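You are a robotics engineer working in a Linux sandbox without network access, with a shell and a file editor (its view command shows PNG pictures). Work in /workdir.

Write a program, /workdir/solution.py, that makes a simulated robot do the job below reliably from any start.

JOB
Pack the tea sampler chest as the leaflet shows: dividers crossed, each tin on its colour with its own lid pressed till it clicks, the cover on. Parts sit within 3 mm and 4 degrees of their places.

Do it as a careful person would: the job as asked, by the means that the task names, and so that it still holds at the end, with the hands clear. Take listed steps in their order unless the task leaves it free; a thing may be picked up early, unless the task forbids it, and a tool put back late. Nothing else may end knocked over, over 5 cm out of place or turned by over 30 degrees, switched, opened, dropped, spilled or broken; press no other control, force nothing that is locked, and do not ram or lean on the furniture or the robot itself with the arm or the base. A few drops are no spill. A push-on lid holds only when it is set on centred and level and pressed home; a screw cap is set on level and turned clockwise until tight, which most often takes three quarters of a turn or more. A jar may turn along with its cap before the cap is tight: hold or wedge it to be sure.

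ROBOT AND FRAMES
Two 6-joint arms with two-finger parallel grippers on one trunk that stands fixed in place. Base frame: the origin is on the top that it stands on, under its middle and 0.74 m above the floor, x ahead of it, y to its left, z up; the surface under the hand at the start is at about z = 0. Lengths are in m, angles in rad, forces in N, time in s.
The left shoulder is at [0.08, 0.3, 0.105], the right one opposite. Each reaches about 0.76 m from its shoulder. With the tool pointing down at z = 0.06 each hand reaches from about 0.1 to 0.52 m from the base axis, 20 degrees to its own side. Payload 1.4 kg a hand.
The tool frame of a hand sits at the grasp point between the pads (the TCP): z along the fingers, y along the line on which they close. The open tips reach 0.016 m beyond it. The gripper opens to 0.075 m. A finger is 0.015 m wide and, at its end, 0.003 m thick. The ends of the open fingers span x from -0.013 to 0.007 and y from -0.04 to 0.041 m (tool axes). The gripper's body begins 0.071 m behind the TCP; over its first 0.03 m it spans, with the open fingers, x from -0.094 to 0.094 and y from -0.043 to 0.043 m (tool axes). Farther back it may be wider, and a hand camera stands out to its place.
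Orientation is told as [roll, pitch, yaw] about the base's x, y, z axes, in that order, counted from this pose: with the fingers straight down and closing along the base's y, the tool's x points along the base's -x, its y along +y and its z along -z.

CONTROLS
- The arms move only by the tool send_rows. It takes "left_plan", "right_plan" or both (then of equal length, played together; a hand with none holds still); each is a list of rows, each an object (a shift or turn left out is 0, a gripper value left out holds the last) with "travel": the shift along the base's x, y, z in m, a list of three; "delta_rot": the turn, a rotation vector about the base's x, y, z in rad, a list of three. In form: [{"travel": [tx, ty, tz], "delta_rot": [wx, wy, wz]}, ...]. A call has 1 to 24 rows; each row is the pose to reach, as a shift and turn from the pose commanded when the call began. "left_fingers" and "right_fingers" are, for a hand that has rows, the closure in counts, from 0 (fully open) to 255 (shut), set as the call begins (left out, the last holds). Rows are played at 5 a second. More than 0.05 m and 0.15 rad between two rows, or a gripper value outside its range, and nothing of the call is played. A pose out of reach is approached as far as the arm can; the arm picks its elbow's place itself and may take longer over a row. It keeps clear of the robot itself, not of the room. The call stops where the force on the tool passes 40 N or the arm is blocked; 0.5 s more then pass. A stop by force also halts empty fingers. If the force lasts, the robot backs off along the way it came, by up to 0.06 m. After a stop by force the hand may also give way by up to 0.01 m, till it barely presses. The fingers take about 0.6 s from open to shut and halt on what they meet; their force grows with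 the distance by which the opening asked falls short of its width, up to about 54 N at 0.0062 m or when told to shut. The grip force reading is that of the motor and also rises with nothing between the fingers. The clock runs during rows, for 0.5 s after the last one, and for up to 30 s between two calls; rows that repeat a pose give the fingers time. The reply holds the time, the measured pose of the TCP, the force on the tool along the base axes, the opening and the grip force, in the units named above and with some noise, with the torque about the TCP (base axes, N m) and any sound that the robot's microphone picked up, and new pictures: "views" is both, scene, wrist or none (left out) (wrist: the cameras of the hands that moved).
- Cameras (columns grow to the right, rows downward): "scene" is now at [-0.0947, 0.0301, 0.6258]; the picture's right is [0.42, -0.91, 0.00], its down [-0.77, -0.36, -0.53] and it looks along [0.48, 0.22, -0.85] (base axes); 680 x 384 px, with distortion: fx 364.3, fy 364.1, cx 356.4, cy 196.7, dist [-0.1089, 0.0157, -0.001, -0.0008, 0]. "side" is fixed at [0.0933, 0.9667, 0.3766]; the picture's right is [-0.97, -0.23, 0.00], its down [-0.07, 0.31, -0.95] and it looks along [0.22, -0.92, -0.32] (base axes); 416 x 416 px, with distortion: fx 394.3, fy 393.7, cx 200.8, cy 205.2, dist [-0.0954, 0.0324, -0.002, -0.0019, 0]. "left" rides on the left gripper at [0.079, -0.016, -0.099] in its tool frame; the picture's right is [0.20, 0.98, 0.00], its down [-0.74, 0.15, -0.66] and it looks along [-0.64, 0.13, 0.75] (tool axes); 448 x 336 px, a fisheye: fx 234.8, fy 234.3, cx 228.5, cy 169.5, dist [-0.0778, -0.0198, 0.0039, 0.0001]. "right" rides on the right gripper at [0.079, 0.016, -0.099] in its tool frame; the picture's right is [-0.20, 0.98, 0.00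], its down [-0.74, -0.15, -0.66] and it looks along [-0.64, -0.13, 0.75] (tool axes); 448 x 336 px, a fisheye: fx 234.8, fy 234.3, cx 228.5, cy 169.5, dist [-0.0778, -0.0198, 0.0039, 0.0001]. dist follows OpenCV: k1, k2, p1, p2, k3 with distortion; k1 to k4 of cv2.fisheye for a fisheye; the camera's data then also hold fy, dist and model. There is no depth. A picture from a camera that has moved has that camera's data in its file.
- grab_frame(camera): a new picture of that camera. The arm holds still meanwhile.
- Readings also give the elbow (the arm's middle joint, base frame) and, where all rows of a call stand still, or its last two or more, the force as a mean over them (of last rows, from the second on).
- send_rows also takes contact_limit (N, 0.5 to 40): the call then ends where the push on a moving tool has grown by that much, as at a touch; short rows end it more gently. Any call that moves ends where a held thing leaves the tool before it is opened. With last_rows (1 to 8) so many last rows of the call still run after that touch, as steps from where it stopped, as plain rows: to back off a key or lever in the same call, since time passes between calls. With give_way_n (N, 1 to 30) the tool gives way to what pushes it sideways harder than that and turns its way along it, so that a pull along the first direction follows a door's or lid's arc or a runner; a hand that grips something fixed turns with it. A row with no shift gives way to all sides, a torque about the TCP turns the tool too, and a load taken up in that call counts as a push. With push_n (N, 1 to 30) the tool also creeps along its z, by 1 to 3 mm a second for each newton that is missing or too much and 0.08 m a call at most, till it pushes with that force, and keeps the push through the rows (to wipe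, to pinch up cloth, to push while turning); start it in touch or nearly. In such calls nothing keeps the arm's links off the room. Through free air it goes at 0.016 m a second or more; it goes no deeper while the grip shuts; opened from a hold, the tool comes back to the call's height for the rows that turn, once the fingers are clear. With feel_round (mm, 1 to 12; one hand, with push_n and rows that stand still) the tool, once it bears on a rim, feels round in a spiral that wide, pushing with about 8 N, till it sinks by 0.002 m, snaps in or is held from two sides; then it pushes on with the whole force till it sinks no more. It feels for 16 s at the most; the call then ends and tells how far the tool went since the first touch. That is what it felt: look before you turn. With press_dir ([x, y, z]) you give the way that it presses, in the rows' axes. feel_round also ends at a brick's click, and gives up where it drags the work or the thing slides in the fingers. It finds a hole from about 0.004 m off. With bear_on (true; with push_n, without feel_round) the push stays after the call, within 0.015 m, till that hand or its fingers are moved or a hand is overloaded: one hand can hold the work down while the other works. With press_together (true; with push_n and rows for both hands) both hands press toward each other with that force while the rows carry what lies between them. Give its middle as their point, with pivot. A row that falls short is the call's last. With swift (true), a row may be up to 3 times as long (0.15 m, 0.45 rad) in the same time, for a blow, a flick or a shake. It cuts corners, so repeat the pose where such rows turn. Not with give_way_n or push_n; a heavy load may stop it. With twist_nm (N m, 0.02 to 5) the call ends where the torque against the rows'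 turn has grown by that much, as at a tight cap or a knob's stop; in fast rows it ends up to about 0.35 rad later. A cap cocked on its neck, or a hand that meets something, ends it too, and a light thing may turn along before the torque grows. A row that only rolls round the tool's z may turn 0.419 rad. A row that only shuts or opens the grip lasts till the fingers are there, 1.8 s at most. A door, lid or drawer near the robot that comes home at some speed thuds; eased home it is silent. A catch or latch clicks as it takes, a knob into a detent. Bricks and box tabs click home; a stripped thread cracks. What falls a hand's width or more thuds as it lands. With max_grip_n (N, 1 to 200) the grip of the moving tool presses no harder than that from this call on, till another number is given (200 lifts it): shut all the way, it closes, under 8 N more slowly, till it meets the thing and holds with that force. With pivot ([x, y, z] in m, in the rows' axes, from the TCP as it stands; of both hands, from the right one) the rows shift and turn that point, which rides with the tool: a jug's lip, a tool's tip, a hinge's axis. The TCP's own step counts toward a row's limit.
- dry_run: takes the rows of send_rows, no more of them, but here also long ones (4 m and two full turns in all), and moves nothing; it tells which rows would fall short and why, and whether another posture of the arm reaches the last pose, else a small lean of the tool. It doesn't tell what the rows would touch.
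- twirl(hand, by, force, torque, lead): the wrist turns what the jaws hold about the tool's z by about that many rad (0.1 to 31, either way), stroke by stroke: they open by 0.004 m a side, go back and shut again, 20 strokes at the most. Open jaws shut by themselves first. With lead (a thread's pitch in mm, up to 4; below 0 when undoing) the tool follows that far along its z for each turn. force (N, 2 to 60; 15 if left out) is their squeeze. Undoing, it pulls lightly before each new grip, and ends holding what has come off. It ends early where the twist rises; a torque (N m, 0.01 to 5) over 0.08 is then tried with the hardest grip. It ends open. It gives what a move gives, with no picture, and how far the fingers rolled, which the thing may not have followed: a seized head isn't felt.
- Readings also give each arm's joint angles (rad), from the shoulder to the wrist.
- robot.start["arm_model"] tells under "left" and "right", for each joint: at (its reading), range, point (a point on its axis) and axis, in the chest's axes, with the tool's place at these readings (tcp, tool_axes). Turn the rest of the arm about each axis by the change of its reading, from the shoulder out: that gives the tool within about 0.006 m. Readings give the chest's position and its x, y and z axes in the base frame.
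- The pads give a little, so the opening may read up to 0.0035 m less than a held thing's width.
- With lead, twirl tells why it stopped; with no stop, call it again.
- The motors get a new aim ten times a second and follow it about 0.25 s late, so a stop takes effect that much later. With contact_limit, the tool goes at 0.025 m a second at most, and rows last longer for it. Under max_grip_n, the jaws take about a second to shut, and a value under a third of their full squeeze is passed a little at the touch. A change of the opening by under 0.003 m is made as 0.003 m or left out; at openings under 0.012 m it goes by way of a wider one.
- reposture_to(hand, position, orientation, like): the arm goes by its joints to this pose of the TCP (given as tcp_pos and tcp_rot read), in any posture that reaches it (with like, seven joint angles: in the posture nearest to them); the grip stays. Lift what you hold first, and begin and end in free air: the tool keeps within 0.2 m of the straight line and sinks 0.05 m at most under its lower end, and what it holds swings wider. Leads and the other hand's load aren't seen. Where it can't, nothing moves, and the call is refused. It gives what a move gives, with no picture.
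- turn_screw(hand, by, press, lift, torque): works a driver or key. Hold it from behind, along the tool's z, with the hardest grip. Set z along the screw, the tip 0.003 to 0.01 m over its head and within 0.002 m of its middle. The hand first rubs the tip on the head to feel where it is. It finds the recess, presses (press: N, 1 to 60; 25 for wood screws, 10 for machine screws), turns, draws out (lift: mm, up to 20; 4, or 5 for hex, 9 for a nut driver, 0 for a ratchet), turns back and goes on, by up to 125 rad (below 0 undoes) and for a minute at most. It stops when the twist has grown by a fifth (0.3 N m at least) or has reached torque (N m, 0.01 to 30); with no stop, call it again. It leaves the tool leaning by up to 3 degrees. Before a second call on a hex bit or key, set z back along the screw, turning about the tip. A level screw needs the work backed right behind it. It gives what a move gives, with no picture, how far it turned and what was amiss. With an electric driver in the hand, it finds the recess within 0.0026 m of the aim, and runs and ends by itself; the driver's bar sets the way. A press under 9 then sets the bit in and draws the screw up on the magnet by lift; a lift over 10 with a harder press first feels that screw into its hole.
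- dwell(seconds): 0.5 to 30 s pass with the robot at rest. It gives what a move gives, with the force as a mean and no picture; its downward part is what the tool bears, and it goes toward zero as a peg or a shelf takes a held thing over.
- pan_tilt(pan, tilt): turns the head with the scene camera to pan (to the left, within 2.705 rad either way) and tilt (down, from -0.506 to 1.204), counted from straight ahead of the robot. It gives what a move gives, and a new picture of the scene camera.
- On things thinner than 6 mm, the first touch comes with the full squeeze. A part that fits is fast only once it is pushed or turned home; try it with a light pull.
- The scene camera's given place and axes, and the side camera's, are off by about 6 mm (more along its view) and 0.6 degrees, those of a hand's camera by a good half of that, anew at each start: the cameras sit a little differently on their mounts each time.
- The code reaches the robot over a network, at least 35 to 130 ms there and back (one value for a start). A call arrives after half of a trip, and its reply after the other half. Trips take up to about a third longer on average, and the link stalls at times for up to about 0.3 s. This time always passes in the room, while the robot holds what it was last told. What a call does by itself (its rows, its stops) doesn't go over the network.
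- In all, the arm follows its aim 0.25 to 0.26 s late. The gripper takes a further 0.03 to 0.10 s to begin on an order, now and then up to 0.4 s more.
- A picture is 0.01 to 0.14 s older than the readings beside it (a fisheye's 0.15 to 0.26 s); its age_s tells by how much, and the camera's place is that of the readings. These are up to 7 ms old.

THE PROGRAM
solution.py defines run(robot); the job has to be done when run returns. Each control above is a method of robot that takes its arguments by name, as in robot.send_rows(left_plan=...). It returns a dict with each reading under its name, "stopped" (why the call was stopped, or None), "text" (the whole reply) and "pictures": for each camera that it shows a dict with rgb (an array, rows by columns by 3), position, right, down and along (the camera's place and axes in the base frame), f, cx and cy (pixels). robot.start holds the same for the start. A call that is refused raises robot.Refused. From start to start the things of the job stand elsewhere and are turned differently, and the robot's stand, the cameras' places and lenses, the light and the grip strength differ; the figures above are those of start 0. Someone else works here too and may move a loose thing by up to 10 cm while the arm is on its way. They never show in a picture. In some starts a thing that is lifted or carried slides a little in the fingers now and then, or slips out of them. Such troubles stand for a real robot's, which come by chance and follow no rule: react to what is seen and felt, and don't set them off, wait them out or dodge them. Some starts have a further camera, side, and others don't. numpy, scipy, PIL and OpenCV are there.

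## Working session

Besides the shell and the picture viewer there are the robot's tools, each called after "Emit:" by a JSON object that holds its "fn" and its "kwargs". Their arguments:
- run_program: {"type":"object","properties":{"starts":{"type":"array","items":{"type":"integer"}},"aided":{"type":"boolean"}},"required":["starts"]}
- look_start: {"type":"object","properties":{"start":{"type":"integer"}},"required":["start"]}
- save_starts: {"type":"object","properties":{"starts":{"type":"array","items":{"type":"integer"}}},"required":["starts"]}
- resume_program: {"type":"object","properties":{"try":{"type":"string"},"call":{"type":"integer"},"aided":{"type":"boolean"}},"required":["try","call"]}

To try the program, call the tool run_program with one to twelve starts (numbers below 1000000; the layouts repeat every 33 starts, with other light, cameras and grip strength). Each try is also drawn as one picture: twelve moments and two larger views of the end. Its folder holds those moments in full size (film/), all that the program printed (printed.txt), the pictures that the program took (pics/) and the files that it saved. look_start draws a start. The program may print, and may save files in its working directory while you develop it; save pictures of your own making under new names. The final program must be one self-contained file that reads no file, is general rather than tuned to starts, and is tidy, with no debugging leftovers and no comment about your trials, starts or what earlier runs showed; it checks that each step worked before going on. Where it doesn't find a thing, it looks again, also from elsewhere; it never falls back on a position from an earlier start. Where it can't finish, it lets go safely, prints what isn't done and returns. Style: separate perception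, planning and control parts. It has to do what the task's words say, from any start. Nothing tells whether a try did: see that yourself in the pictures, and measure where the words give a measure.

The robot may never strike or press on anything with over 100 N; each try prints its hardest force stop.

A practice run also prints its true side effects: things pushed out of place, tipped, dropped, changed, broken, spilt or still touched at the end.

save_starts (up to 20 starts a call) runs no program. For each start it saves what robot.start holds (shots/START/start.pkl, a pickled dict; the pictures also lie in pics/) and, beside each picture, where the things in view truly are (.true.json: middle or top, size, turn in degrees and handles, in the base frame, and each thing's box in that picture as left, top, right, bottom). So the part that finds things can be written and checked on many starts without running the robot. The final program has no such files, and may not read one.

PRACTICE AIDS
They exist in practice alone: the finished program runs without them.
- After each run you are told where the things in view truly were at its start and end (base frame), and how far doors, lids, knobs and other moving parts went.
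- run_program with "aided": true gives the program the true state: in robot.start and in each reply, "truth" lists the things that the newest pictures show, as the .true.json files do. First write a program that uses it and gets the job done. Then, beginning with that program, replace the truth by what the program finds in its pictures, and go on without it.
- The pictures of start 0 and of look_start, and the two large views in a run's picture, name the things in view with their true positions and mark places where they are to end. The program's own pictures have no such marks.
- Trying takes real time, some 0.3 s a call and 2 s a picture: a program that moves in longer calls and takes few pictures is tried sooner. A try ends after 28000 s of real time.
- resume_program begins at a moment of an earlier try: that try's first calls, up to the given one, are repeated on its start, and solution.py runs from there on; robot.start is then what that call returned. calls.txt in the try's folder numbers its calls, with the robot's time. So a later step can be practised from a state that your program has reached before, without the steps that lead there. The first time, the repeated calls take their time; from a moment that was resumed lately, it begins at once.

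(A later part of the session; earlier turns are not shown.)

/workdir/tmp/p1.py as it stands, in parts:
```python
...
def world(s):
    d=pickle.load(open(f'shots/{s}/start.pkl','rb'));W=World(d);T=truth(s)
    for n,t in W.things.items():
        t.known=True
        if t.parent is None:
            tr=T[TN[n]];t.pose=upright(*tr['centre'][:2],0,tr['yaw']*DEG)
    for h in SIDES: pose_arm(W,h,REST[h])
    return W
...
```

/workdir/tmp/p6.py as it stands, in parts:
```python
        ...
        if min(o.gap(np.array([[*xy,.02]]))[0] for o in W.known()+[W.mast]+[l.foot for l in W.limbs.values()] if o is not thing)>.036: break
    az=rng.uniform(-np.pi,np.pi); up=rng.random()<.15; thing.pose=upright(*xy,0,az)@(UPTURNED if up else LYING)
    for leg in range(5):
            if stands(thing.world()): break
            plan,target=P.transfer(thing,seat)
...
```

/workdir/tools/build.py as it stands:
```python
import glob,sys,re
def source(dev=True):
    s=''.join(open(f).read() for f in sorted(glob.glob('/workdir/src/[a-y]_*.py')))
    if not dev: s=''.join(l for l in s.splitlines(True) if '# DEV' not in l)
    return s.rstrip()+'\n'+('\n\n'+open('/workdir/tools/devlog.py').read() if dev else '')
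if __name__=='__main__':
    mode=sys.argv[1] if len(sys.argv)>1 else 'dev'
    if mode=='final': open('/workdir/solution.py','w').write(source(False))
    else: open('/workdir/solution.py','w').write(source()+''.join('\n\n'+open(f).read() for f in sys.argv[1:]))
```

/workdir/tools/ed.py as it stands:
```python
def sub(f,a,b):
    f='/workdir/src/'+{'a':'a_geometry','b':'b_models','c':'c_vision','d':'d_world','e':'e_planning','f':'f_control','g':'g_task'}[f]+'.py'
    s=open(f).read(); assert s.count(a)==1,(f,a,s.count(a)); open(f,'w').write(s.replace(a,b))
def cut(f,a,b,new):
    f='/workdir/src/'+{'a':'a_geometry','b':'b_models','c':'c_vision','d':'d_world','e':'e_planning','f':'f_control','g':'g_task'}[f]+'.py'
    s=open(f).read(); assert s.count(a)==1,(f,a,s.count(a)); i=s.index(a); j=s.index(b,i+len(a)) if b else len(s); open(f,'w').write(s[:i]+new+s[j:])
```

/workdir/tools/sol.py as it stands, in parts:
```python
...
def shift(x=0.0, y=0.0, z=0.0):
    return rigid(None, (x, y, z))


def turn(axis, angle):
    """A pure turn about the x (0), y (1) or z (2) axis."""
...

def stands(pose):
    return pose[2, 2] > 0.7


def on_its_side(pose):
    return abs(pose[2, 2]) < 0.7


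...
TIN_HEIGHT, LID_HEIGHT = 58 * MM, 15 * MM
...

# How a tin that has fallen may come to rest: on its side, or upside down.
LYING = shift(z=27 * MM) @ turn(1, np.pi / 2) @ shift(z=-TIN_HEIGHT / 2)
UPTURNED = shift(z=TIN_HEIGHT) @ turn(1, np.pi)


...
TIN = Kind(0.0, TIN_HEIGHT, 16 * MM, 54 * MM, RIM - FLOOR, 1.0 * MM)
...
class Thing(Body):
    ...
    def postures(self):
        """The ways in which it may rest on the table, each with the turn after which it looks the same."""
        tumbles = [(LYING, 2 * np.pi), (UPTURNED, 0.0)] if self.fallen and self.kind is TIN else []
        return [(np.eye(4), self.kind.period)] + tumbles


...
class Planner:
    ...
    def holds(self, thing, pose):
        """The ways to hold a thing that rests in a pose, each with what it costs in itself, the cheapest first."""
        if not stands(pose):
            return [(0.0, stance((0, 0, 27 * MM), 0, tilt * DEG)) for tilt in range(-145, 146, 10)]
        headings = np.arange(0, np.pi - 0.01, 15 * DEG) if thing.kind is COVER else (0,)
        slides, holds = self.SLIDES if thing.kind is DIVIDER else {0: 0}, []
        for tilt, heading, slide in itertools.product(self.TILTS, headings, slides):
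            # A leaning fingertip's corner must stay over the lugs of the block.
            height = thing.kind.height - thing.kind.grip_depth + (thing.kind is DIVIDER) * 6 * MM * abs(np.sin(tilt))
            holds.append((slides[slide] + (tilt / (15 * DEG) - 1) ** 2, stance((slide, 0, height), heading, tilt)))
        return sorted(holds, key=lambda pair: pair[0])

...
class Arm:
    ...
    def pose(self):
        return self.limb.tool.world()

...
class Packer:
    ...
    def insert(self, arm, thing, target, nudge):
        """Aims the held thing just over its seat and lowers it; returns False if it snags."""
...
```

```bash
cd /workdir && cat > tmp/x5.py <<'E'
import sys; sys.path.insert(0,'tools')
from ed import *
sub('b','''# How a tin that has fallen may come to rest: on its side, or upside down.
''','''# A tin that has fallen may come to rest on its side.
''')
sub('b','''UPTURNED = shift(z=TIN_HEIGHT) @ turn(1, np.pi)
''','')
sub('b','''        tumbles = [(LYING, 2 * np.pi), (UPTURNED, 0.0)] if self.fallen and self.kind is TIN else []
        return [(np.eye(4), self.kind.period)] + tumbles
''','''        return [(np.eye(4), self.kind.period)] + [(LYING, 2 * np.pi)] * (self.fallen and self.kind is TIN)
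''')
sub('a','''def stands(pose):
    return pose[2, 2] > 0.7


''','')
sub('a','return abs(pose[2, 2]) < 0.7','return pose[2, 2] < 0.7')
sub('e','if not stands(pose):','if on_its_side(pose):')
sub('e','if stands(thing.world()):','if not on_its_side(thing.world()):')
E
python3 tmp/x5.py; sed -i 's/if stands(thing.world()): break/if not on_its_side(thing.world()): break/; s/up=rng.random()<.15; /up=rng.random()<0; /; s/(UPTURNED if up else LYING)/LYING/' tmp/p6.py; grep -n "stands\|UPTURNED" src/*.py; python3 tools/build.py && python3 tmp/p1.py 0 8 2>&1 | tail
```

```text
src/a_geometry.py:235:        """The height of the body's lowest point, where it stands or at another pose."""
src/a_geometry.py:239:        """Signed distance of points from the body, where it stands or at another pose."""
0 7s ddL10/2 pdL10/3 rtL10/2 ytL10/2 gtL40/7 btL20/4 rlL10/1 ylL20/2 glL10/1 blL20/2 ccL20/1
8 9s ddL10/2 pdL20/2 rtL10/4 ytL10/2 gtL5/8 btR30/4 rlL40/4 ylL20/1 glL10/1 blL20/1 ccL20/0
```

Emit:
{"fn": "run_program", "kwargs": {"starts": [40,44,46,74], "aided": true}}

```text
start 40: the program ran to its end; ended at 833 s after 496 calls; force stops 0; side effects: none; picture: runs/026_start40/film.png
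truly, at the start (base frame, m): sampler chest middle [0.328, 0.217, 0.021], turned -6.0 degrees; dark divider middle [0.159, 0.408, 0.025], turned -104.0 degrees; pale divider middle [0.209, 0.395, 0.025], turned -104.0 degrees; red tea tin middle [0.538, -0.073, 0.029], turned -53.0 degrees; yellow tea tin middle [0.136, 0.217, 0.029], turned 36.0 degrees; green tea tin middle [0.384, -0.165, 0.029], turned 143.0 degrees; blue tea tin middle [0.273, -0.235, 0.029], turned 41.0 degrees; chest cover middle [0.339, 0.422, 0.035], turned -79.0 degrees; red tin lid middle [0.123, 0.084, 0.008], turned -123.0 degrees; yellow tin lid middle [0.126, -0.038, 0.008], turned 150.0 degrees; green tin lid middle [0.254, -0.091, 0.008], turned -89.0 degrees; blue tin lid middle [0.41, 0.006, 0.008], turned 63.0 degrees; leaflet middle [0.562, 0.283, 0.133], turned -87.0 degrees; divider block middle [0.184, 0.401, 0.01], turned -104.0 degrees
truly, at the end (base frame, m): sampler chest middle [0.328, 0.217, 0.021], turned -6.0 degrees; dark divider middle [0.327, 0.218, 0.025], turned 174.0 degrees; pale divider middle [0.328, 0.217, 0.025], turned 84.0 degrees; red tea tin middle [0.299, 0.25, 0.037], turned -30.0 degrees; yellow tea tin middle [0.364, 0.244, 0.037], turned 44.0 degrees; green tea tin middle [0.291, 0.19, 0.037], turned -164.0 degrees; blue tea tin middle [0.274, -0.004, 0.029], turned 106.0 degrees; chest cover middle [0.339, 0.422, 0.035], turned -79.0 degrees; red tin lid middle [0.123, 0.084, 0.008], turned -123.0 degrees; yellow tin lid middle [0.126, -0.038, 0.008], turned 150.0 degrees; green tin lid middle [0.254, -0.091, 0.008], turned -89.0 degrees; blue tin lid middle [0.41, 0.006, 0.008], turned 63.0 degrees; divider block middle [0.181, 0.401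, 0.01], turned -104.0 degrees
The blue tin: stopped in row 10 (right hand): the held thing left the tool; the commanded pose is now the measured one.
The blue tin: it does not go in.
The blue tin: stopped in row 6 (left hand): the held thing left the tool; the commanded pose is now the measured one.
The blue tin: it is not to be found.
The blue tin: it is not to be found.
The blue tin: it is not to be found.
The blue tin: it is not to be found.
Not done: the blue tin.
Not done: the red lid.
Not done: the yellow lid.
Not done: the green lid.
Not done: the blue lid.
Not done: the cover.
tins off r 242.4 y 369.0 g 283.4 b 184.7
calls 495 looks 160 cpu 81 t 832.6

start 44: the program ran to its end; ended at 642 s after 460 calls; force stops 0; side effects: none; picture: runs/026_start44/film.png
truly, at the start (base frame, m): sampler chest middle [0.349, 0.141, 0.021], turned -69.0 degrees; dark divider middle [0.23, 0.351, 0.025], turned -98.0 degrees; pale divider middle [0.281, 0.343, 0.025], turned -98.0 degrees; red tea tin middle [0.29, -0.121, 0.029], turned -139.0 degrees; yellow tea tin middle [0.147, 0.19, 0.029], turned -150.0 degrees; green tea tin middle [0.183, -0.258, 0.029], turned -138.0 degrees; blue tea tin middle [0.158, -0.009, 0.029], turned 155.0 degrees; chest cover middle [0.388, 0.392, 0.035], turned -90.0 degrees; red tin lid middle [0.481, -0.154, 0.008], turned -14.0 degrees; yellow tin lid middle [0.348, -0.24, 0.008], turned 75.0 degrees; green tin lid middle [0.371, -0.028, 0.008], turned 50.0 degrees; blue tin lid middle [0.154, 0.083, 0.008], turned -166.0 degrees; divider block middle [0.255, 0.347, 0.01], turned -98.0 degrees; leaflet middle [0.616, 0.157, 0.133], turned -83.0 degrees
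truly, at the end (base frame, m): sampler chest middle [0.349, 0.141, 0.021], turned -69.0 degrees; dark divider middle [0.348, 0.141, 0.025], turned 111.0 degrees; pale divider middle [0.348, 0.141, 0.025], turned -158.0 degrees; red tea tin middle [0.365, 0.182, 0.037], turned -73.0 degrees; yellow tea tin middle [0.39, 0.122, 0.037], turned 171.0 degrees; green tea tin middle [0.308, 0.16, 0.037], turned -12.0 degrees; blue tea tin middle [0.332, 0.099, 0.037], turned -139.0 degrees; chest cover middle [0.348, 0.141, 0.065], turned -69.0 degrees; red tin lid middle [0.365, 0.182, 0.063], turned 37.0 degrees; yellow tin lid middle [0.39, 0.122, 0.063], turned 126.0 degrees; green tin lid middle [0.308, 0.16, 0.063], turned 73.0 degrees; blue tin lid middle [0.332, 0.099, 0.063], turned 141.0 degrees; divider block middle [0.253, 0.347, 0.01], turned -98.0 degrees
tins off r 1.1 y 0.8 g 0.8 b 0.4
calls 459 looks 142 cpu 50 t 641.7

start 46: the program ran to its end; ended at 556 s after 417 calls; force stops 0; side effects: none; picture: runs/026_start46/film.png
truly, at the start (base frame, m): sampler chest middle [0.339, 0.162, 0.021], turned -86.0 degrees; dark divider middle [0.22, 0.35, 0.025], turned -96.0 degrees; pale divider middle [0.271, 0.344, 0.025], turned -96.0 degrees; red tea tin middle [0.066, -0.11, 0.029], turned -148.0 degrees; yellow tea tin middle [0.286, -0.033, 0.029], turned -24.0 degrees; green tea tin middle [0.186, 0.172, 0.029], turned -121.0 degrees; blue tea tin middle [0.457, -0.12, 0.029], turned -12.0 degrees; chest cover middle [0.401, 0.362, 0.035], turned -100.0 degrees; red tin lid middle [0.177, 0.075, 0.008], turned 163.0 degrees; yellow tin lid middle [0.275, -0.155, 0.008], turned 170.0 degrees; green tin lid middle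 [0.259, -0.252, 0.008], turned -65.0 degrees; blue tin lid middle [0.451, -0.012, 0.008], turned -89.0 degrees; divider block middle [0.246, 0.347, 0.01], turned -96.0 degrees; leaflet middle [0.612, 0.227, 0.133], turned -90.0 degrees
truly, at the end (base frame, m): sampler chest middle [0.339, 0.162, 0.021], turned -86.0 degrees; dark divider middle [0.339, 0.162, 0.025], turned 94.0 degrees; pale divider middle [0.339, 0.162, 0.025], turned -175.0 degrees; red tea tin middle [0.368, 0.197, 0.037], turned -54.0 degrees; yellow tea tin middle [0.374, 0.133, 0.037], turned -5.0 degrees; green tea tin middle [0.306, 0.192, 0.037], turned -117.0 degrees; blue tea tin middle [0.311, 0.126, 0.037], turned 7.0 degrees; chest cover middle [0.338, 0.163, 0.065], turned -86.0 degrees; red tin lid middle [0.368, 0.197, 0.063], turned -178.0 degrees; yellow tin lid middle [0.374, 0.133, 0.063], turned -170.0 degrees; green tin lid middle [0.306, 0.192, 0.063], turned -1.0 degrees; blue tin lid middle [0.311, 0.126, 0.063], turned -84.0 degrees; divider block middle [0.239, 0.347, 0.01], turned -95.0 degrees
The dark divider: stopped in row 9 (left hand): the held thing left the tool; the commanded pose is now the measured one.
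The green lid: the right arm cannot get down to it.
tins off r 0.6 y 2.5 g 0.5 b 1.2
calls 416 looks 138 cpu 49 t 555.7

start 74: the program ran to its end; ended at 432 s after 273 calls; force stops 0; side effects: none; picture: runs/026_start74/film.png
truly, at the start (base frame, m): sampler chest middle [0.317, 0.211, 0.021], turned -89.0 degrees; dark divider middle [0.229, 0.446, 0.025], turned -91.0 degrees; pale divider middle [0.281, 0.445, 0.025], turned -91.0 degrees; red tea tin middle [0.048, -0.102, 0.029], turned -59.0 degrees; yellow tea tin middle [0.236, 0.031, 0.029], turned -7.0 degrees; green tea tin middle [0.154, 0.315, 0.029], turned 64.0 degrees; blue tea tin middle [0.34, -0.273, 0.029], turned -21.0 degrees; chest cover middle [0.401, 0.44, 0.035], turned 100.0 degrees; red tin lid middle [0.445, -0.153, 0.008], turned 119.0 degrees; yellow tin lid middle [0.259, -0.086, 0.008], turned -106.0 degrees; green tin lid middle [0.346, 0.012, 0.008], turned 175.0 degrees; blue tin lid middle [0.458, 0.258, 0.008], turned 102.0 degrees; divider block middle [0.255, 0.445, 0.01], turned -91.0 degrees; leaflet middle [0.627, 0.248, 0.133], turned -89.0 degrees
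truly, at the end (base frame, m): sampler chest middle [0.317, 0.211, 0.021], turned -89.0 degrees; dark divider middle [0.317, 0.212, 0.025], turned 92.0 degrees; pale divider middle [0.317, 0.211, 0.025], turned -178.0 degrees; red tea tin middle [0.347, 0.244, 0.037], turned 32.0 degrees; yellow tea tin middle [0.364, -0.075, 0.029], turned 100.0 degrees; green tea tin middle [0.154, 0.315, 0.029], turned 64.0 degrees; blue tea tin middle [0.34, -0.273, 0.029], turned -21.0 degrees; chest cover middle [0.401, 0.44, 0.035], turned 100.0 degrees; red tin lid middle [0.445, -0.153, 0.008], turned 119.0 degrees; yellow tin lid middle [0.259, -0.086, 0.008], turned -106.0 degrees; green tin lid middle [0.346, 0.012, 0.008], turned 175.0 degrees; blue tin lid middle [0.458, 0.258, 0.008], turned 102.0 degrees; divider block middle [0.251, 0.445, 0.01], turned -90.0 degrees
The yellow tin: stopped in row 10 (left hand): the held thing left the tool; the commanded pose is now the measured one.
The yellow tin: stopped in row 15 (left hand): the held thing left the tool; the commanded pose is now the measured one.
The yellow tin: the fingers did not get round it.
Not done: the yellow tin.
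Not done: the green tin.
Not done: the blue tin.
Not done: the red lid.
Not done: the yellow lid.
Not done: the green lid.
Not done: the blue lid.
Not done: the cover.
tins off r 409.1 y 279.4 g 238.9 b 189.1
calls 272 looks 77 cpu 36 t 431.9
```

```bash
cd /workdir && grep -v ' home \| look \|truth\|lower' runs/026_start40/notes.txt | sed -n '/blue tin/,$p' | cut -c1-220 | head -90
```

```text
[163/57] blue tin right 40 7.7 seat [ 0.  0. 42.] 0 0
[171/61]   grip miss [ 0.3 -1.1  1.9 -0.  -0.5 -0.3]
[173/61]       TEXT stopped in row 10 (right hand): the held thing left the tool; the commanded pose is now the measured one
[173/61] SETBACK The blue tin stopped in row 10 (right hand): the held thing left the tool; the commanded pose is now the measured one
[176/62]   survey []
[176/62] blue tin right 45 1.8 spot [ 0.  0. 27.] 90 0
[186/66]   grip miss [ 1.  -0.1  0.3  0.2  0.  -0.4]
[209/71]   set [ 6.6  8.9 11.6] [ 7.1  9.  12.1  2.5 -1.9 -0. ]
[222/72]   set [ 7.3  9.1 12.1] [ 7.2  9.1 12.1  2.4 -1.9 -0. ]
[235/73]   set [ 6.2  8.9 12. ] [ 6.7  8.4 12.1  2.2 -1.8 -0. ]
[248/74]   set [ 7.1  8.8 12.1] [ 7.   8.8 12.1  2.1 -1.8 -0. ]
[248/74]   down [ 7.   8.8 12.1  2.1 -1.8 -0. ]
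[252/75]   left [7.1 8.9 0.  0.  0.  0. ] True
[255/76]   survey []
[255/76] blue tin left 10 2.9 seat [ 0.  0. 42.] 0 0
[264/80]   grip miss [-0.5  0.6 -2.1 -0.4 -0.1 -0. ]
[275/85]   aim [-0.  -0.6 36.1] [-0.  -0.  35.6  0.4  0.2 -0.1]
[283/89]   aim [-0.4 -0.4 34.9] [-0.4 -0.2 34.9  0.2 -0.1  0.2]
[291/93]   aim [ 0.3 -0.  39.6] [ 0.   0.1 39.5  0.2 -0.1  0. ]
[300/97]   aim [ 0.1 -0.4 35. ] [ 0.2 -0.5 35.1  0.3 -0.1  0.2]
[308/101]   aim [ 0.5 -0.1 37.7] [ 0.8 -0.9 38.1  0.3 -0.1  0.1]
[319/105]   aim [-0.8 -0.3 36.6] [-1.1  0.1 36.6  0.   0.1 -0.2]
[323/107] SETBACK The blue tin it does not go in
[333/111]   set [ 1.5 -2.6 11.3] [ 1.7 -2.8 11.7 -0.9 -0.7  0.1]
[333/111]   down [ 1.7 -2.8 11.7 -0.9 -0.7  0.1]
[337/112]   left [ 1.7 -2.8  0.   0.   0.   0. ] False
[337/112] blue tin left 10 5.1 seat [ 0.  0. 42.] 0 0
[346/116]   grip miss [-0.4  0.5  1.7  0.4 -0.1 -0.2]
[348/116]       TEXT stopped in row 6 (left hand): the held thing left the tool; the commanded pose is now the measured one
[348/116] SETBACK The blue tin stopped in row 6 (left hand): the held thing left the tool; the commanded pose is now the measured one
[354/117]   survey ['blue tin']
[357/118]   survey ['blue tin']
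[364/120]   survey ['blue tin']
[371/122]   survey ['blue tin']
[376/124]   survey ['blue tin']
[383/126]   survey ['blue tin']
[384/127] SETBACK The blue tin it is not to be found
[390/128]   survey ['blue tin']
[393/129]   survey ['blue tin']
[400/131]   survey ['blue tin']
[407/133]   survey ['blue tin']
[412/135]   survey ['blue tin']
[419/137]   survey ['blue tin']
[420/138] SETBACK The blue tin it is not to be found
[426/139]   survey ['blue tin']
[429/140]   survey ['blue tin']
[436/142]   survey ['blue tin']
[443/144]   survey ['blue tin']
[448/146]   survey ['blue tin']
[455/148]   survey ['blue tin']
[456/149] SETBACK The blue tin it is not to be found
[462/150]   survey ['blue tin']
[465/151]   survey ['blue tin']
[472/153]   survey ['blue tin']
[479/155]   survey ['blue tin']
[484/157]   survey ['blue tin']
[491/159]   survey ['blue tin']
[492/160] SETBACK The blue tin it is not to be found
```

```bash
cd /workdir && grep -v ' home \| look \|truth\|lower' runs/026_start74/notes.txt | sed -n '/yellow tin/,$p' | cut -c1-220 | head -90
```

```text
[98/34] yellow tin left 10 2.0 seat [ 0. -0. 42.] 0 0
[106/38]   grip miss [-0.5  0.5 -1.4 -0.2 -0.  -0. ]
[108/38]       TEXT stopped in row 10 (left hand): the held thing left the tool; the commanded pose is now the measured one
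[108/38] SETBACK The yellow tin stopped in row 10 (left hand): the held thing left the tool; the commanded pose is now the measured one
[114/39]   survey []
[114/39] yellow tin right 105 1.0 spot [ 0.  0. 27.] 90 90
[124/43]   grip miss [ 0.5  0.5  2.4  0.4 -0.2  0. ]
[134/48]   set [1.7 1.2 0.2] [ 1.9  1.2  0.3 -0.9 -0.4  0.5]
[134/48]   down [ 1.9  1.2  0.3 -0.9 -0.4  0.5]
[138/49]   left [ 1.1  0.9  0.   0.  -0.   0.9] False
[138/49] yellow tin left 45 3.1 spot [ 0.  0. 27.] 90 0
[152/53]   grip miss [ 0.  -0.1  0.4 -0.  -0.3  0.1]
[157/54]       TEXT heard: thud | stopped in row 15 (left hand): the held thing left the tool; the commanded pose is now the measured one
[157/54] SETBACK The yellow tin stopped in row 15 (left hand): the held thing left the tool; the commanded pose is now the measured one
[163/55]   survey []
[163/55] yellow tin right 55 5.8 spot [ 0.  0. 27.] 90 0
[175/59]   grip miss [-0.8 -0.3 -0.8 -0.2  0.4 -0.3]
[198/64]   set [ 9.1  7.1 11.5] [ 9.   7.5 12.1  1.8 -2.5  0.9]
[211/65]   set [11.2  8.2 12.4] [10.5  8.8 12.3  1.8 -2.9  0.6]
[224/66]   set [ 9.6  7.1 11.7] [ 9.8  6.9 12.1  2.1 -2.3  0.7]
[237/67]   set [10.3  7.7 12.3] [10.3  7.7 12.1  1.7 -2.7  0.6]
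[237/67]   down [10.3  7.7 12.1  1.7 -2.7  0.6]
[241/68]   left [10.2  7.7  0.   0.   0.   0. ] True
[244/69]   survey []
[244/69] yellow tin left 20 2.9 seat [ 0.  0. 42.] 0 0
[247/69]       resync [  4.8 -16.4  47.8 -26.6   4.4  -3.5]
[252/72]       resync [ -1.8  11.  -55.2  33.2  -1.9  -0.9]
[259/73]   survey []
[259/73] yellow tin left 20 2.9 seat [ 0.  0. 42.] 0 0
[268/77] SETBACK The yellow tin the fingers did not get round it
```

```bash
cd /workdir && sed -n '/^\[176\/62\] blue/,/^\[275/p' runs/026_start40/notes.txt | cut -c1-200 | awk '!/home/ || NR%3==0' | head -90
```

```text
[176/62] blue tin right 45 1.8 spot [ 0.  0. 27.] 90 0
[180/63]       look scene lea=160/171 che=329/373 cov=555/626 blo=60/71 bt=92/97 gt=60/76 rt=67/71 yt=57/73 yl=74/88 rl=84/87 gl=85/89 bl=83/91
[180/64]       look right bt=90/99 gl=55/86 yl=84/89 bl=84/92 rl=46/47
[180/64]       truth bt [  0.1 -10.4   0. ] yaw 0 tilt 90/90
[183/65]       look right bt=81/100 gl=63/92 yl=85/91 bl=62/64
[183/65]       truth bt [ -0.  -10.4   0. ] yaw 0 tilt 90/90
[185/66]       look right bt=80/99 gl=55/91 yl=84/90 bl=27/27
[185/66]       truth bt [ -0.  -10.5   0. ] yaw 0 tilt 90/90
[185/66]     home 0 [ 3.5 -0.3  1.1]
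[186/66]   grip miss [ 1.  -0.1  0.3  0.2  0.  -0.4]
[189/67]       look right bt=79/84 gl!16/43 yl=77/89 bl=86/92 rl=45/47
[189/67]       truth bt [ -0.5 -10.5  -0.5] yaw 0 tilt 89/90
[193/68]       look scene lea=161/171 che=331/373 cov=564/625 blo=62/71 gt=60/76 rt=66/71 yt=59/74 yl=65/88 rl=85/87 gl=63/70
[193/69]       look right che=137/176 bt=80/85 cov=238/342 blo=153/181 rl=29/35 gt=56/71 bl=87/92 rt=30/35 yt=10/17
[193/69]       truth bt [ 0.2  2.  10.8] yaw 0 tilt 2/178
[196/70]       look right gl=39/45 che=77/78 bt=78/85 cov=114/123 rl=33/35 blo=131/156 gt=25/26 bl=78/80
[196/70]       truth bt [-0.   1.4 11.3] yaw 0 tilt 1/179
[198/70]     home 2 [ -5.7  -6.9 -11.6]
[201/70]     home 5 [ -5.8  -7.  -11.5]
[204/70]     home 8 [ -5.6  -7.5 -11.6]
[207/70]     home 11 [ -6.2  -8.4 -11.5]
[209/71]       look right gl=35/41 che=74/84 bt=71/84 cov=116/129 rl=24/24 gt=28/31 blo=138/160 bl=77/79
[209/71]       truth bt [-0.1  0.8 11.1] yaw 0 tilt 3/177
[209/71]   set [ 6.6  8.9 11.6] [ 7.1  9.  12.1  2.5 -1.9 -0. ]
[211/71]     home 2 [ -7.1  -8.9 -12.2]
[214/71]     home 5 [ -6.6  -8.4 -12.2]
[217/71]     home 8 [ -7.3  -9.3 -12.2]
[220/71]     home 11 [ -7.3  -9.3 -12.1]
[222/72]       look right gl=36/41 che=78/84 bt=73/84 cov=118/128 rl=23/24 gt=28/31 blo=137/162 bl=77/79
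[222/72]       truth bt [ 0.2  1.1 11.1] yaw 0 tilt 3/178
[222/72]   set [ 7.3  9.1 12.1] [ 7.2  9.1 12.1  2.4 -1.9 -0. ]
[224/72]     home 2 [ -7.4  -8.9 -12.2]
[227/72]     home 5 [ -6.5  -8.7 -12.4]
[230/72]     home 8 [ -6.2  -8.9 -12. ]
[233/72]     home 11 [ -6.2  -8.9 -12.1]
[235/73]       look right gl=36/41 che=78/84 bt=73/84 cov=122/128 rl=25/26 gt=28/31 blo=139/162 bl=76/79
[235/73]       truth bt [-0.3  1.6 11.1] yaw 0 tilt 3/178
[235/73]   set [ 6.2  8.9 12. ] [ 6.7  8.4 12.1  2.2 -1.8 -0. ]
[237/73]     home 2 [ -6.6  -8.3 -12. ]
[240/73]     home 5 [ -6.8  -8.4 -12. ]
[243/73]     home 8 [ -7.1  -8.7 -12.2]
[246/73]     home 11 [ -7.1  -8.8 -12.1]
[248/74]       look right gl=36/41 che=79/84 bt=72/84 cov=113/128 rl=26/26 gt=27/31 blo=144/163 bl=77/79
[248/74]       truth bt [ 0.   1.1 11.1] yaw 0 tilt 3/178
[248/74]   set [ 7.1  8.8 12.1] [ 7.   8.8 12.1  2.1 -1.8 -0. ]
[248/74]   down [ 7.   8.8 12.1  2.1 -1.8 -0. ]
[252/75]       look right che=158/205 gl=26/28 bt!35/139 cov=180/207 rl=25/30 blo=146/174 gt=35/46 bl=83/89 rt=17/26 yt=14/20
[252/75]       truth bt [-0.2  1.9  0. ] yaw 0 tilt 0/180
[252/75]   left [7.1 8.9 0.  0.  0.  0. ] True
[255/76]       look scene lea=160/171 che=336/376 cov=549/622 blo=59/71 bt=72/120 gt=60/76 rt=68/71 yt=58/74 yl=64/76 rl=84/87 gl=78/89 bl=83/91
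[255/76]       truth bt [4.6 0.9 0. ] yaw 0 tilt 0/180
[255/76]   survey []
[255/76] blue tin left 10 2.9 seat [ 0.  0. 42.] 0 0
[259/77]       look scene lea=67/78 che=255/291 cov=108/114 blo=58/71 bt=77/119 gt=59/76 rt=60/62 yt=29/48 yl=64/74 rl=85/87 gl=81/89 bl=30/35
[259/78]       look left che=171/186 bt=70/113 gt=29/37 yl=34/48 gl=86/90 bl=74/84
[259/78]       truth bt [ 3.8 -1.3  0. ] yaw 0 tilt 0/180
[262/79]       look left che=134/149 bt!67/121 yl=34/43 gl=74/88 bl=62/68
[262/79]       truth bt [ 3.9 -1.4  0. ] yaw 0 tilt 0/180
[264/80]       look left che=109/125 bt!60/123 yl=29/37 gl=67/71 bl=38/46
[264/80]       truth bt [ 3.9 -1.4  0. ] yaw 0 tilt 0/180
[264/80]   grip miss [-0.5  0.6 -2.1 -0.4 -0.1 -0. ]
[267/81]       look left che=163/179 bt=78/127 gt=28/33 yl=35/44 gl=81/90 bl=64/67
[267/81]       truth bt [ 1.3 -1.3  7. ] yaw 0 tilt 1/180
[270/82]       look scene lea=92/106 che=304/347 cov=324/353 gt=60/76 rt=62/72 yt=49/63 yl=69/80 rl=85/87 gl=78/89 bl=85/91
[270/83]       look left che=139/149 cov=77/88 bt!73/124 rt=15/15 gt=78/100 yt=101/115 bl=35/43 yl=27/38 gl=90/94
[270/83]       truth bt [ 1.1 -2.2  7.2] yaw 0 tilt 0/179
[273/84]       look left che=107/127 cov=52/53 bt=70/119 rt=17/17 gt=77/107 yt=94/114 gl=92/94
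[273/84]       truth bt [-0.8 -0.9 10.7] yaw 0 tilt 0/179
[275/85]       look left che=101/121 cov=46/46 bt!62/118 rt=16/16 gt=77/106 yt=102/114 gl=88/94
```

```bash
cd /workdir/tools && cat pair.py look.py; cd ..; cat tmp/e2.py tmp/e10.py
```

```text
# overlay + raw crops for given RUN:look:x0,y0,x1,y1
from look import *
ims=[];labs=[];S=float(os.environ.get('S',3))
for a in sys.argv[1:]:
    run,k,*b=a.split(':');L=load(run);W,v=redo(L,int(k))
    if b and b[0] in W.things:
        t=W.things[b[0]];c=v.picture.project(carry(inverse(v.camera.world()),carry(t.world(),t.middle)));h=int(b[1]) if len(b)>1 else 70
        H,Wd=v.picture.rgb.shape[:2];x=int(np.clip(c[0]-h,0,Wd-2*h));y=int(np.clip(c[1]-h,0,H-2*h));box=(x,y,x+2*h,y+2*h);s=S*70/h
    else: box=eval(b[0]) if b else None;s=S
    ims+=[draw(v.picture,list(v.fits.values()),s,box),draw(v.picture,[],s,box)];labs+=[a,'']
    print(a,' '.join('%s%s%d/%d'%(short(t.name),'=' if f.accepted else '!',f.found,f.expected) for t,f in v.fits.items() if f.expected))
mont(ims,'/workdir/tmp/m.png',int(os.environ.get('C',4)),labels=labs)
import sys; sys.path[:0]=['/workdir/tools','/workdir/tmp']
from dv import *
def load(run):
    d=glob.glob(f'/workdir/runs/{run}*')[0];L=pickle.load(open(d+'/log.pkl','rb'));return L
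def redo(L,k):
    name,shot,before,call,after=L['looks'][k-1];W=restore(World(L['start']),before);return W,W.observe(name,shot)
if __name__=='__main__':
    L=load(sys.argv[1]);ims=[];S=float(os.environ.get('S',1.5));box=eval(os.environ.get('BOX','None'))
    for k in map(int,sys.argv[2:]):
        W,v=redo(L,k);ims.append(draw(v.picture,[] if os.environ.get('RAW') else list(v.fits.values()),S,box if v.picture.fisheye else eval(os.environ.get('SBOX','(140,0,588,336)'))))
        print(k,' '.join('%s%s%d/%d'%(short(t.name),'=' if f.accepted else '!',f.found,f.expected) for t,f in v.fits.items() if f.expected))
    mont(ims,'/workdir/tmp/m.png',int(os.environ.get('C',3)),labels=sys.argv[2:])
# readings across calls
import sys; sys.path[:0]=['/workdir/tools']
from look import *
L=load(sys.argv[1]); side=sys.argv[2]
for i in range(int(sys.argv[3]),int(sys.argv[4])+1):
    n,kw,r=L['calls'][i-1]
    if n=='dry_run': continue
    P=readpose(r,side); pad=carry(P,PAD[:3,3])
    t=r.get('truth',[]); t=t if isinstance(t,list) else t.get('things',[])
    T={true_name(x['name']):x for x in t}
    print(i,n[:4],len(kw.get(side+'_plan',[])),kw.get(side+'_fingers',''),'pad',pad/MM,'rot',np.array(r[side+'_tcp_rot'])/DEG,'w %.1f'%(r[side+'_width']/MM),'F',np.array(r[side+'_ft_force']),[ (T[k]['centre'],T[k].get('tilt')) for k in sys.argv[5:] if k in T])
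import sys; sys.path[:0]=['/workdir/tools']
from look import *
L=load(sys.argv[1]); last=None
for i,c in enumerate(L['calls'],1):
    r=c[2]; t=r.get('truth') or []; t=t if isinstance(t,list) else t.get('things'); x=[(x['centre'],x['yaw'],x.get('tilt')) for x in t if sys.argv[2]==true_name(x['name'])]
    if x and x!=last: print(i,r.get('t'),x); last=x
```

```bash
cd /workdir/tools && S=2.6 python3 pair.py "026_start40:62:blue tin:40" "026_start40:63:blue tin:40" "026_start40:64:blue tin:70" "026_start40:65:blue tin:90" "026_start40:66:blue tin:90" "026_start40:69:blue tin:90" "026_start40:75:blue tin:100" "026_start40:78:blue tin:80"
```

```text
026_start40:62:blue tin:40 lea=161/171 che=334/376 cov=557/626 blo=61/71 gt=62/76 rt=68/71 yt=58/73 yl=77/88 rl=85/87 gl=85/89 bl=85/91
026_start40:63:blue tin:40 lea=160/171 che=329/373 cov=555/626 blo=60/71 bt=92/97 gt=60/76 rt=67/71 yt=57/73 yl=74/88 rl=84/87 gl=85/89 bl=83/91
026_start40:64:blue tin:70 bt=90/99 gl=55/86 yl=84/89 bl=84/92 rl=46/47
026_start40:65:blue tin:90 bt=81/100 gl=63/92 yl=85/91 bl=62/64
026_start40:66:blue tin:90 bt=80/99 gl=55/91 yl=84/90 bl=27/27
026_start40:69:blue tin:90 che=137/176 bt=80/85 cov=238/342 blo=153/181 rl=29/35 gt=56/71 bl=87/92 rt=30/35 yt=10/17
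026_start40:75:blue tin:100 che=158/205 gl=26/28 bt!35/139 cov=180/207 rl=25/30 blo=146/174 gt=35/46 bl=83/89 rt=17/26 yt=14/20
026_start40:78:blue tin:80 che=171/186 bt=70/113 gt=29/37 yl=34/48 gl=86/90 bl=74/84
```

View /workdir/tmp/m.png

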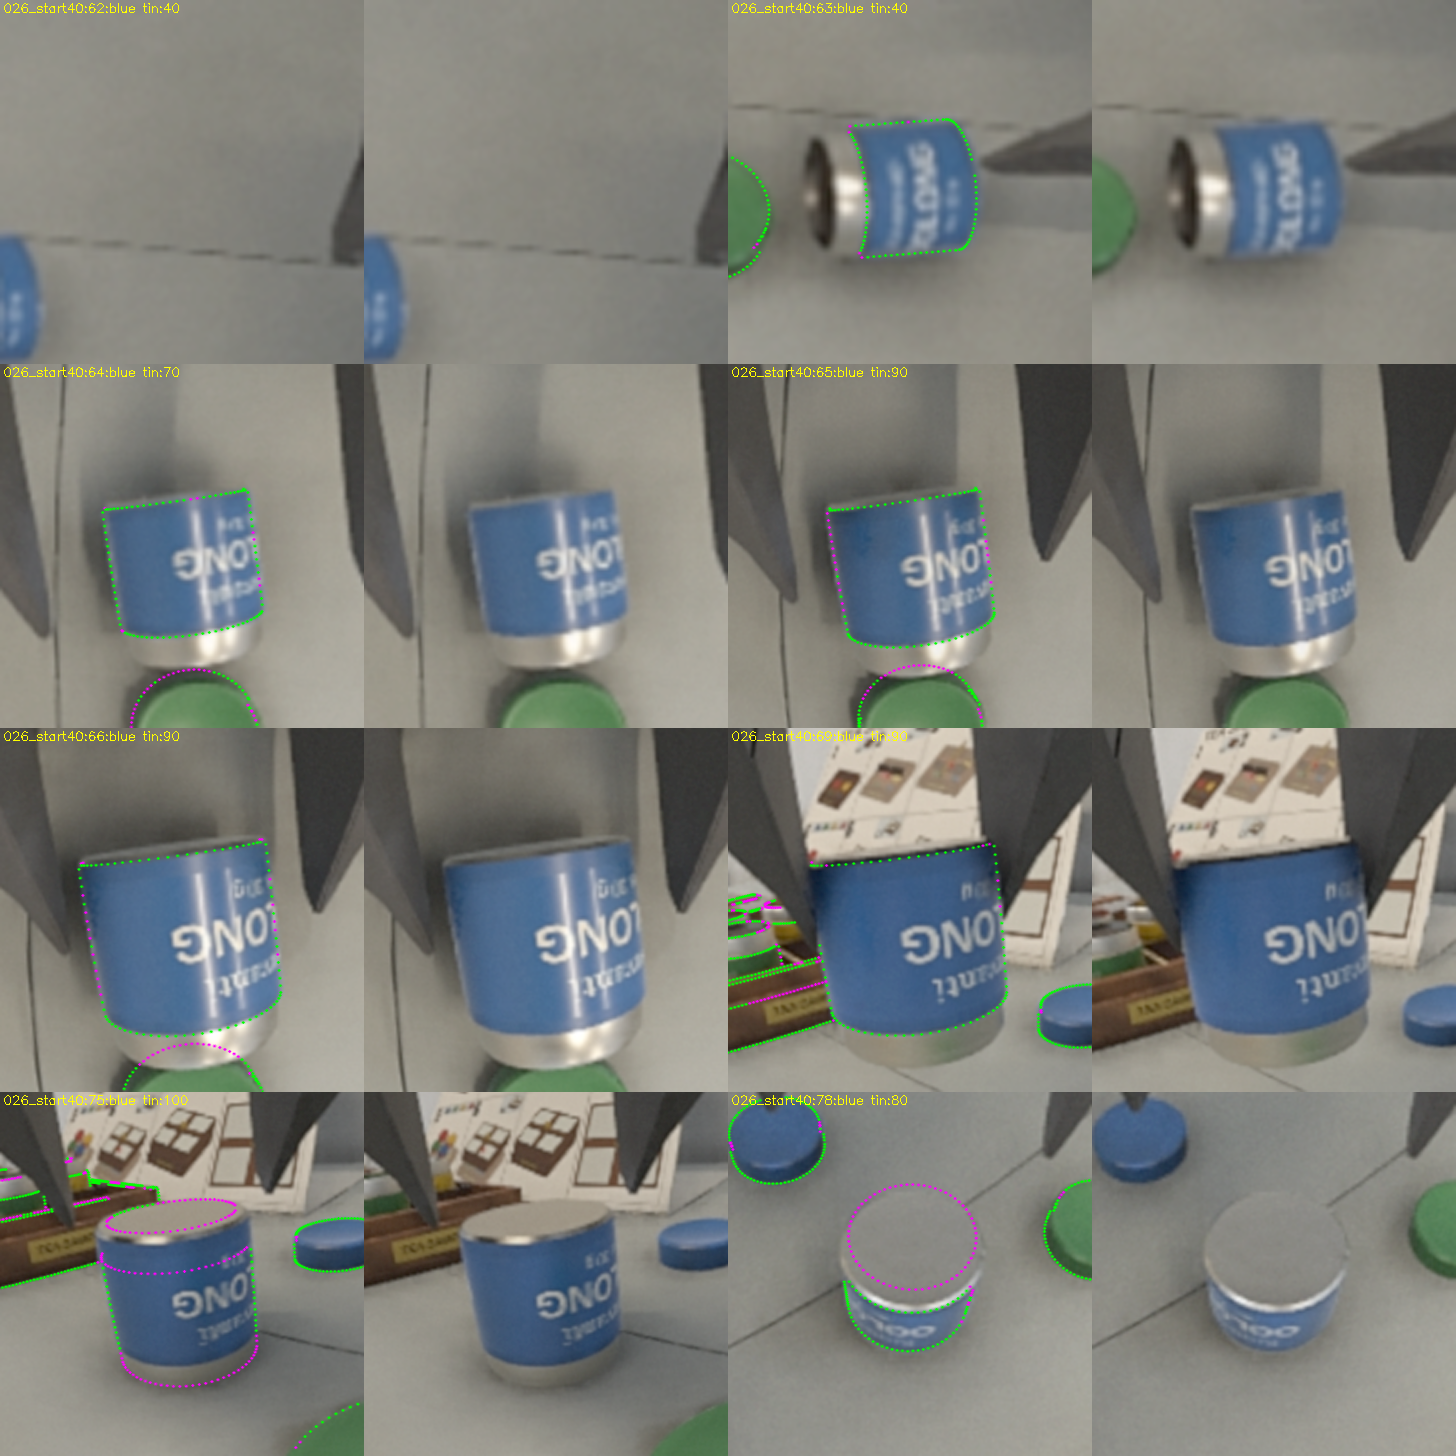

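```bash
cd /workdir && cat tmp/t12.py; grep -v ' home \|lower' runs/026_start74/notes.txt | sed -n '/^\[157/,$p' | grep -v 'set\b' | cut -c1-200 | head -70
```

```text
import sys; sys.path[:0]=['/workdir/tools']
from look import *
for run,name,a,b in (('023_start44','green',50,62),('025_start40','green',0,0),('025_start46','blue',0,0)):
    L=load(run); slip=[i for i,c in enumerate(L['calls']) if 'left the tool' in c[2]['text']][0]
    ks=[k for k,l in enumerate(L['looks'],1) if l[3]>slip+1][:12]
    t=[x for c in L['calls'][slip:] for x in (c[2].get('truth') if isinstance(c[2].get('truth'),list) else (c[2].get('truth') or {}).get('things',[])) if name+' tea' in x['name']][-1]; print(run,t)
    for k in ks:
        n,shot,bf,call,af=L['looks'][k-1]; W=restore(World(L['start']),af); th=W.things[name+' tin']; th.fallen=True
        v=View(Picture(shot),W.limbs[n].camera if n in SIDES else W.head_camera); t0=time.time(); W.search(v,[th]); dt=time.time()-t0
        def d(p): return '%s %s'%((carry(p,[0,0,.029])-t['centre'])[:2].round(3)*1000,'up' if p[2,2]>.7 else 'down' if p[2,2]<-.7 else 'az%.0f'%(np.arctan2(p[1,2],p[0,2])/DEG))
        print(k,n[:2],'%.1fs'%dt,d(th.pose) if th.known else '-','|',' ; '.join('%.2f %d/%d m%.2f %s'%(s,f.found,f.expected,m,d(p)) for _,s,f,m,p,fr in getattr(W,'note',[]) if m>.2))
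[157/54]       TEXT heard: thud | stopped in row 15 (left hand): the held thing left the tool; the commanded pose is now the measured one
[157/54] SETBACK The yellow tin stopped in row 15 (left hand): the held thing left the tool; the commanded pose is now the measured one
[163/55]       look scene lea=150/171 che=407/458 cov=576/669 blo=78/83 gt=59/65 rt=57/68 bt=120/122 yl=82/91 gl=90/93 rl=88/94 bl=91/95
[163/55]   survey []
[163/55] yellow tin right 55 5.8 spot [ 0.  0. 27.] 90 0
[167/56]       look scene lea=106/129 che=406/458 cov=569/668 blo=80/83 yt=92/94 gt=61/65 rt=56/68 bt=34/34 yl=77/84 gl=22/22 rl=92/94 bl=89/95
[167/57]       look right che=239/288 yt=93/95 rt=31/33 yl=25/36 gt=34/34 bl=56/56
[167/57]       truth yt [ 9.4 -1.   0. ] yaw 0 tilt 90/90
[170/58]       look right che=174/195 yt=90/94 bt=45/46
[170/58]       truth yt [ 9.8 -0.9  0. ] yaw 0 tilt 90/90
[172/59]       look right che=129/142 yt=83/93 bt=35/35
[172/59]       truth yt [ 9.6 -1.   0. ] yaw 0 tilt 90/90
[175/59]   grip miss [-0.8 -0.3 -0.8 -0.2  0.4 -0.3]
[178/60]       look right che=244/288 yt=81/85 rt=23/26 gt=33/33 bt=22/22 bl=44/44
[178/60]       truth yt [ 9.9 -1.7  0.2] yaw 0 tilt 89/90
[182/61]       look scene lea=151/171 che=407/460 cov=576/666 blo=77/83 gt=60/64 rt=55/68 bt=88/89 yl=82/91 gl=92/93 bl=90/95
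[182/62]       look right che=142/157 yt=68/84 cov=176/264 gl=83/86 rl=86/89 blo!8/22 rt=50/62 bl=45/51
[182/62]       truth yt [ 0.6  1.7 10.4] yaw 0 tilt 2/177
[185/63]       look right yl=42/45 che=108/116 yt=68/85 gl=76/78 rl=73/75 rt=37/37 bl=31/39
[185/63]       truth yt [-0.6  0.7 11.4] yaw 0 tilt 1/179
[198/64]       look right yl=36/41 che=113/114 yt=69/85 gl=71/76 rl=72/77 rt=38/38 bl=40/47
[198/64]       truth yt [-0.3 -0.2 11.1] yaw 0 tilt 3/178
[211/65]       look right yl=38/40 che=111/112 yt=68/85 gl=71/76 rl=69/77 rt=38/38 bl=39/49
[211/65]       truth yt [-0.1  0.2 11.2] yaw 0 tilt 3/178
[224/66]       look right yl=35/39 che=112/113 yt=67/85 gl=73/77 rl=71/77 rt=37/37 bl=41/47
[224/66]       truth yt [-0.3  0.2 11.1] yaw 0 tilt 3/178
[237/67]       look right yl=36/40 che=111/112 yt=69/85 gl=70/76 rl=71/77 rt=37/37 bl=44/47
[237/67]       truth yt [-0.1  0.3 11.1] yaw 0 tilt 3/178
[237/67]   down [10.3  7.7 12.1  1.7 -2.7  0.6]
[241/68]       look right che=135/143 yt!28/118 cov=107/126 gl=93/96 rl=88/93 rt=36/38 bl=34/43
[241/68]       truth yt [0.5 1.3 0. ] yaw 0 tilt 0/180
[241/68]   left [10.2  7.7  0.   0.   0.   0. ] True
[244/69]       look scene lea=150/170 che=405/460 cov=574/664 blo=78/81 gt=59/64 yt=76/122 rt=56/68 bt=122/122 yl=81/92 gl=90/93 rl=90/94 bl=90/95
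[244/69]       truth yt [ 4.4 -0.5  0. ] yaw 0 tilt 0/180
[244/69]   survey []
[244/69] yellow tin left 20 2.9 seat [ 0.  0. 42.] 0 0
[247/69]       resync [  4.8 -16.4  47.8 -26.6   4.4  -3.5]
[248/70]       look scene lea=82/106 che=188/247 cov=460/510 blo=121/143 yt=74/122 bt=120/122 yl=82/92 gl=92/93 rl=61/63
[248/71]       look left yt=77/118 yl=22/22 bt=117/131 rl=77/88
[248/71]       truth yt [ 4.1 -0.9  0. ] yaw 0 tilt 0/180
[251/72]       look left yt!43/133 yl=54/54 gl=36/49 bt=81/88 rl=43/47
[251/72]       truth yt [ 3.6 -1.3  0. ] yaw 0 tilt 0/180
[252/72]       resync [ -1.8  11.  -55.2  33.2  -1.9  -0.9]
[259/73]       look scene lea=149/170 che=410/460 cov=582/670 blo=78/83 gt=63/67 yt=75/123 rt=55/68 bt=120/122 yl=83/92 gl=90/93 rl=88/94 bl=90/95
[259/73]       truth yt [ 4.1 -0.9  0. ] yaw 0 tilt 0/180
[259/73]   survey []
[259/73] yellow tin left 20 2.9 seat [ 0.  0. 42.] 0 0
[263/74]       look scene lea=81/105 che=189/248 cov=453/497 blo=120/141 yt=76/123 bt=120/122 yl=82/92 gl=92/93 rl=62/63
[263/75]       look left yt=79/118 bt=121/130 rl=74/88
[263/75]       truth yt [ 3.8 -1.1  0. ] yaw 0 tilt 0/180
[266/76]       look left yt!53/130 yl=47/48 gl=37/39 bt=99/107 rl=46/53
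[266/76]       truth yt [ 3.3 -1.3  0. ] yaw 0 tilt 0/180
[268/77]       look left yt!27/131 yl=48/50 gl=39/46 bt=81/86 rl=36/36
[268/77]       truth yt [ 3.2 -1.3  0. ] yaw 0 tilt 0/180
[268/77] SETBACK The yellow tin the fingers did not get round it
```

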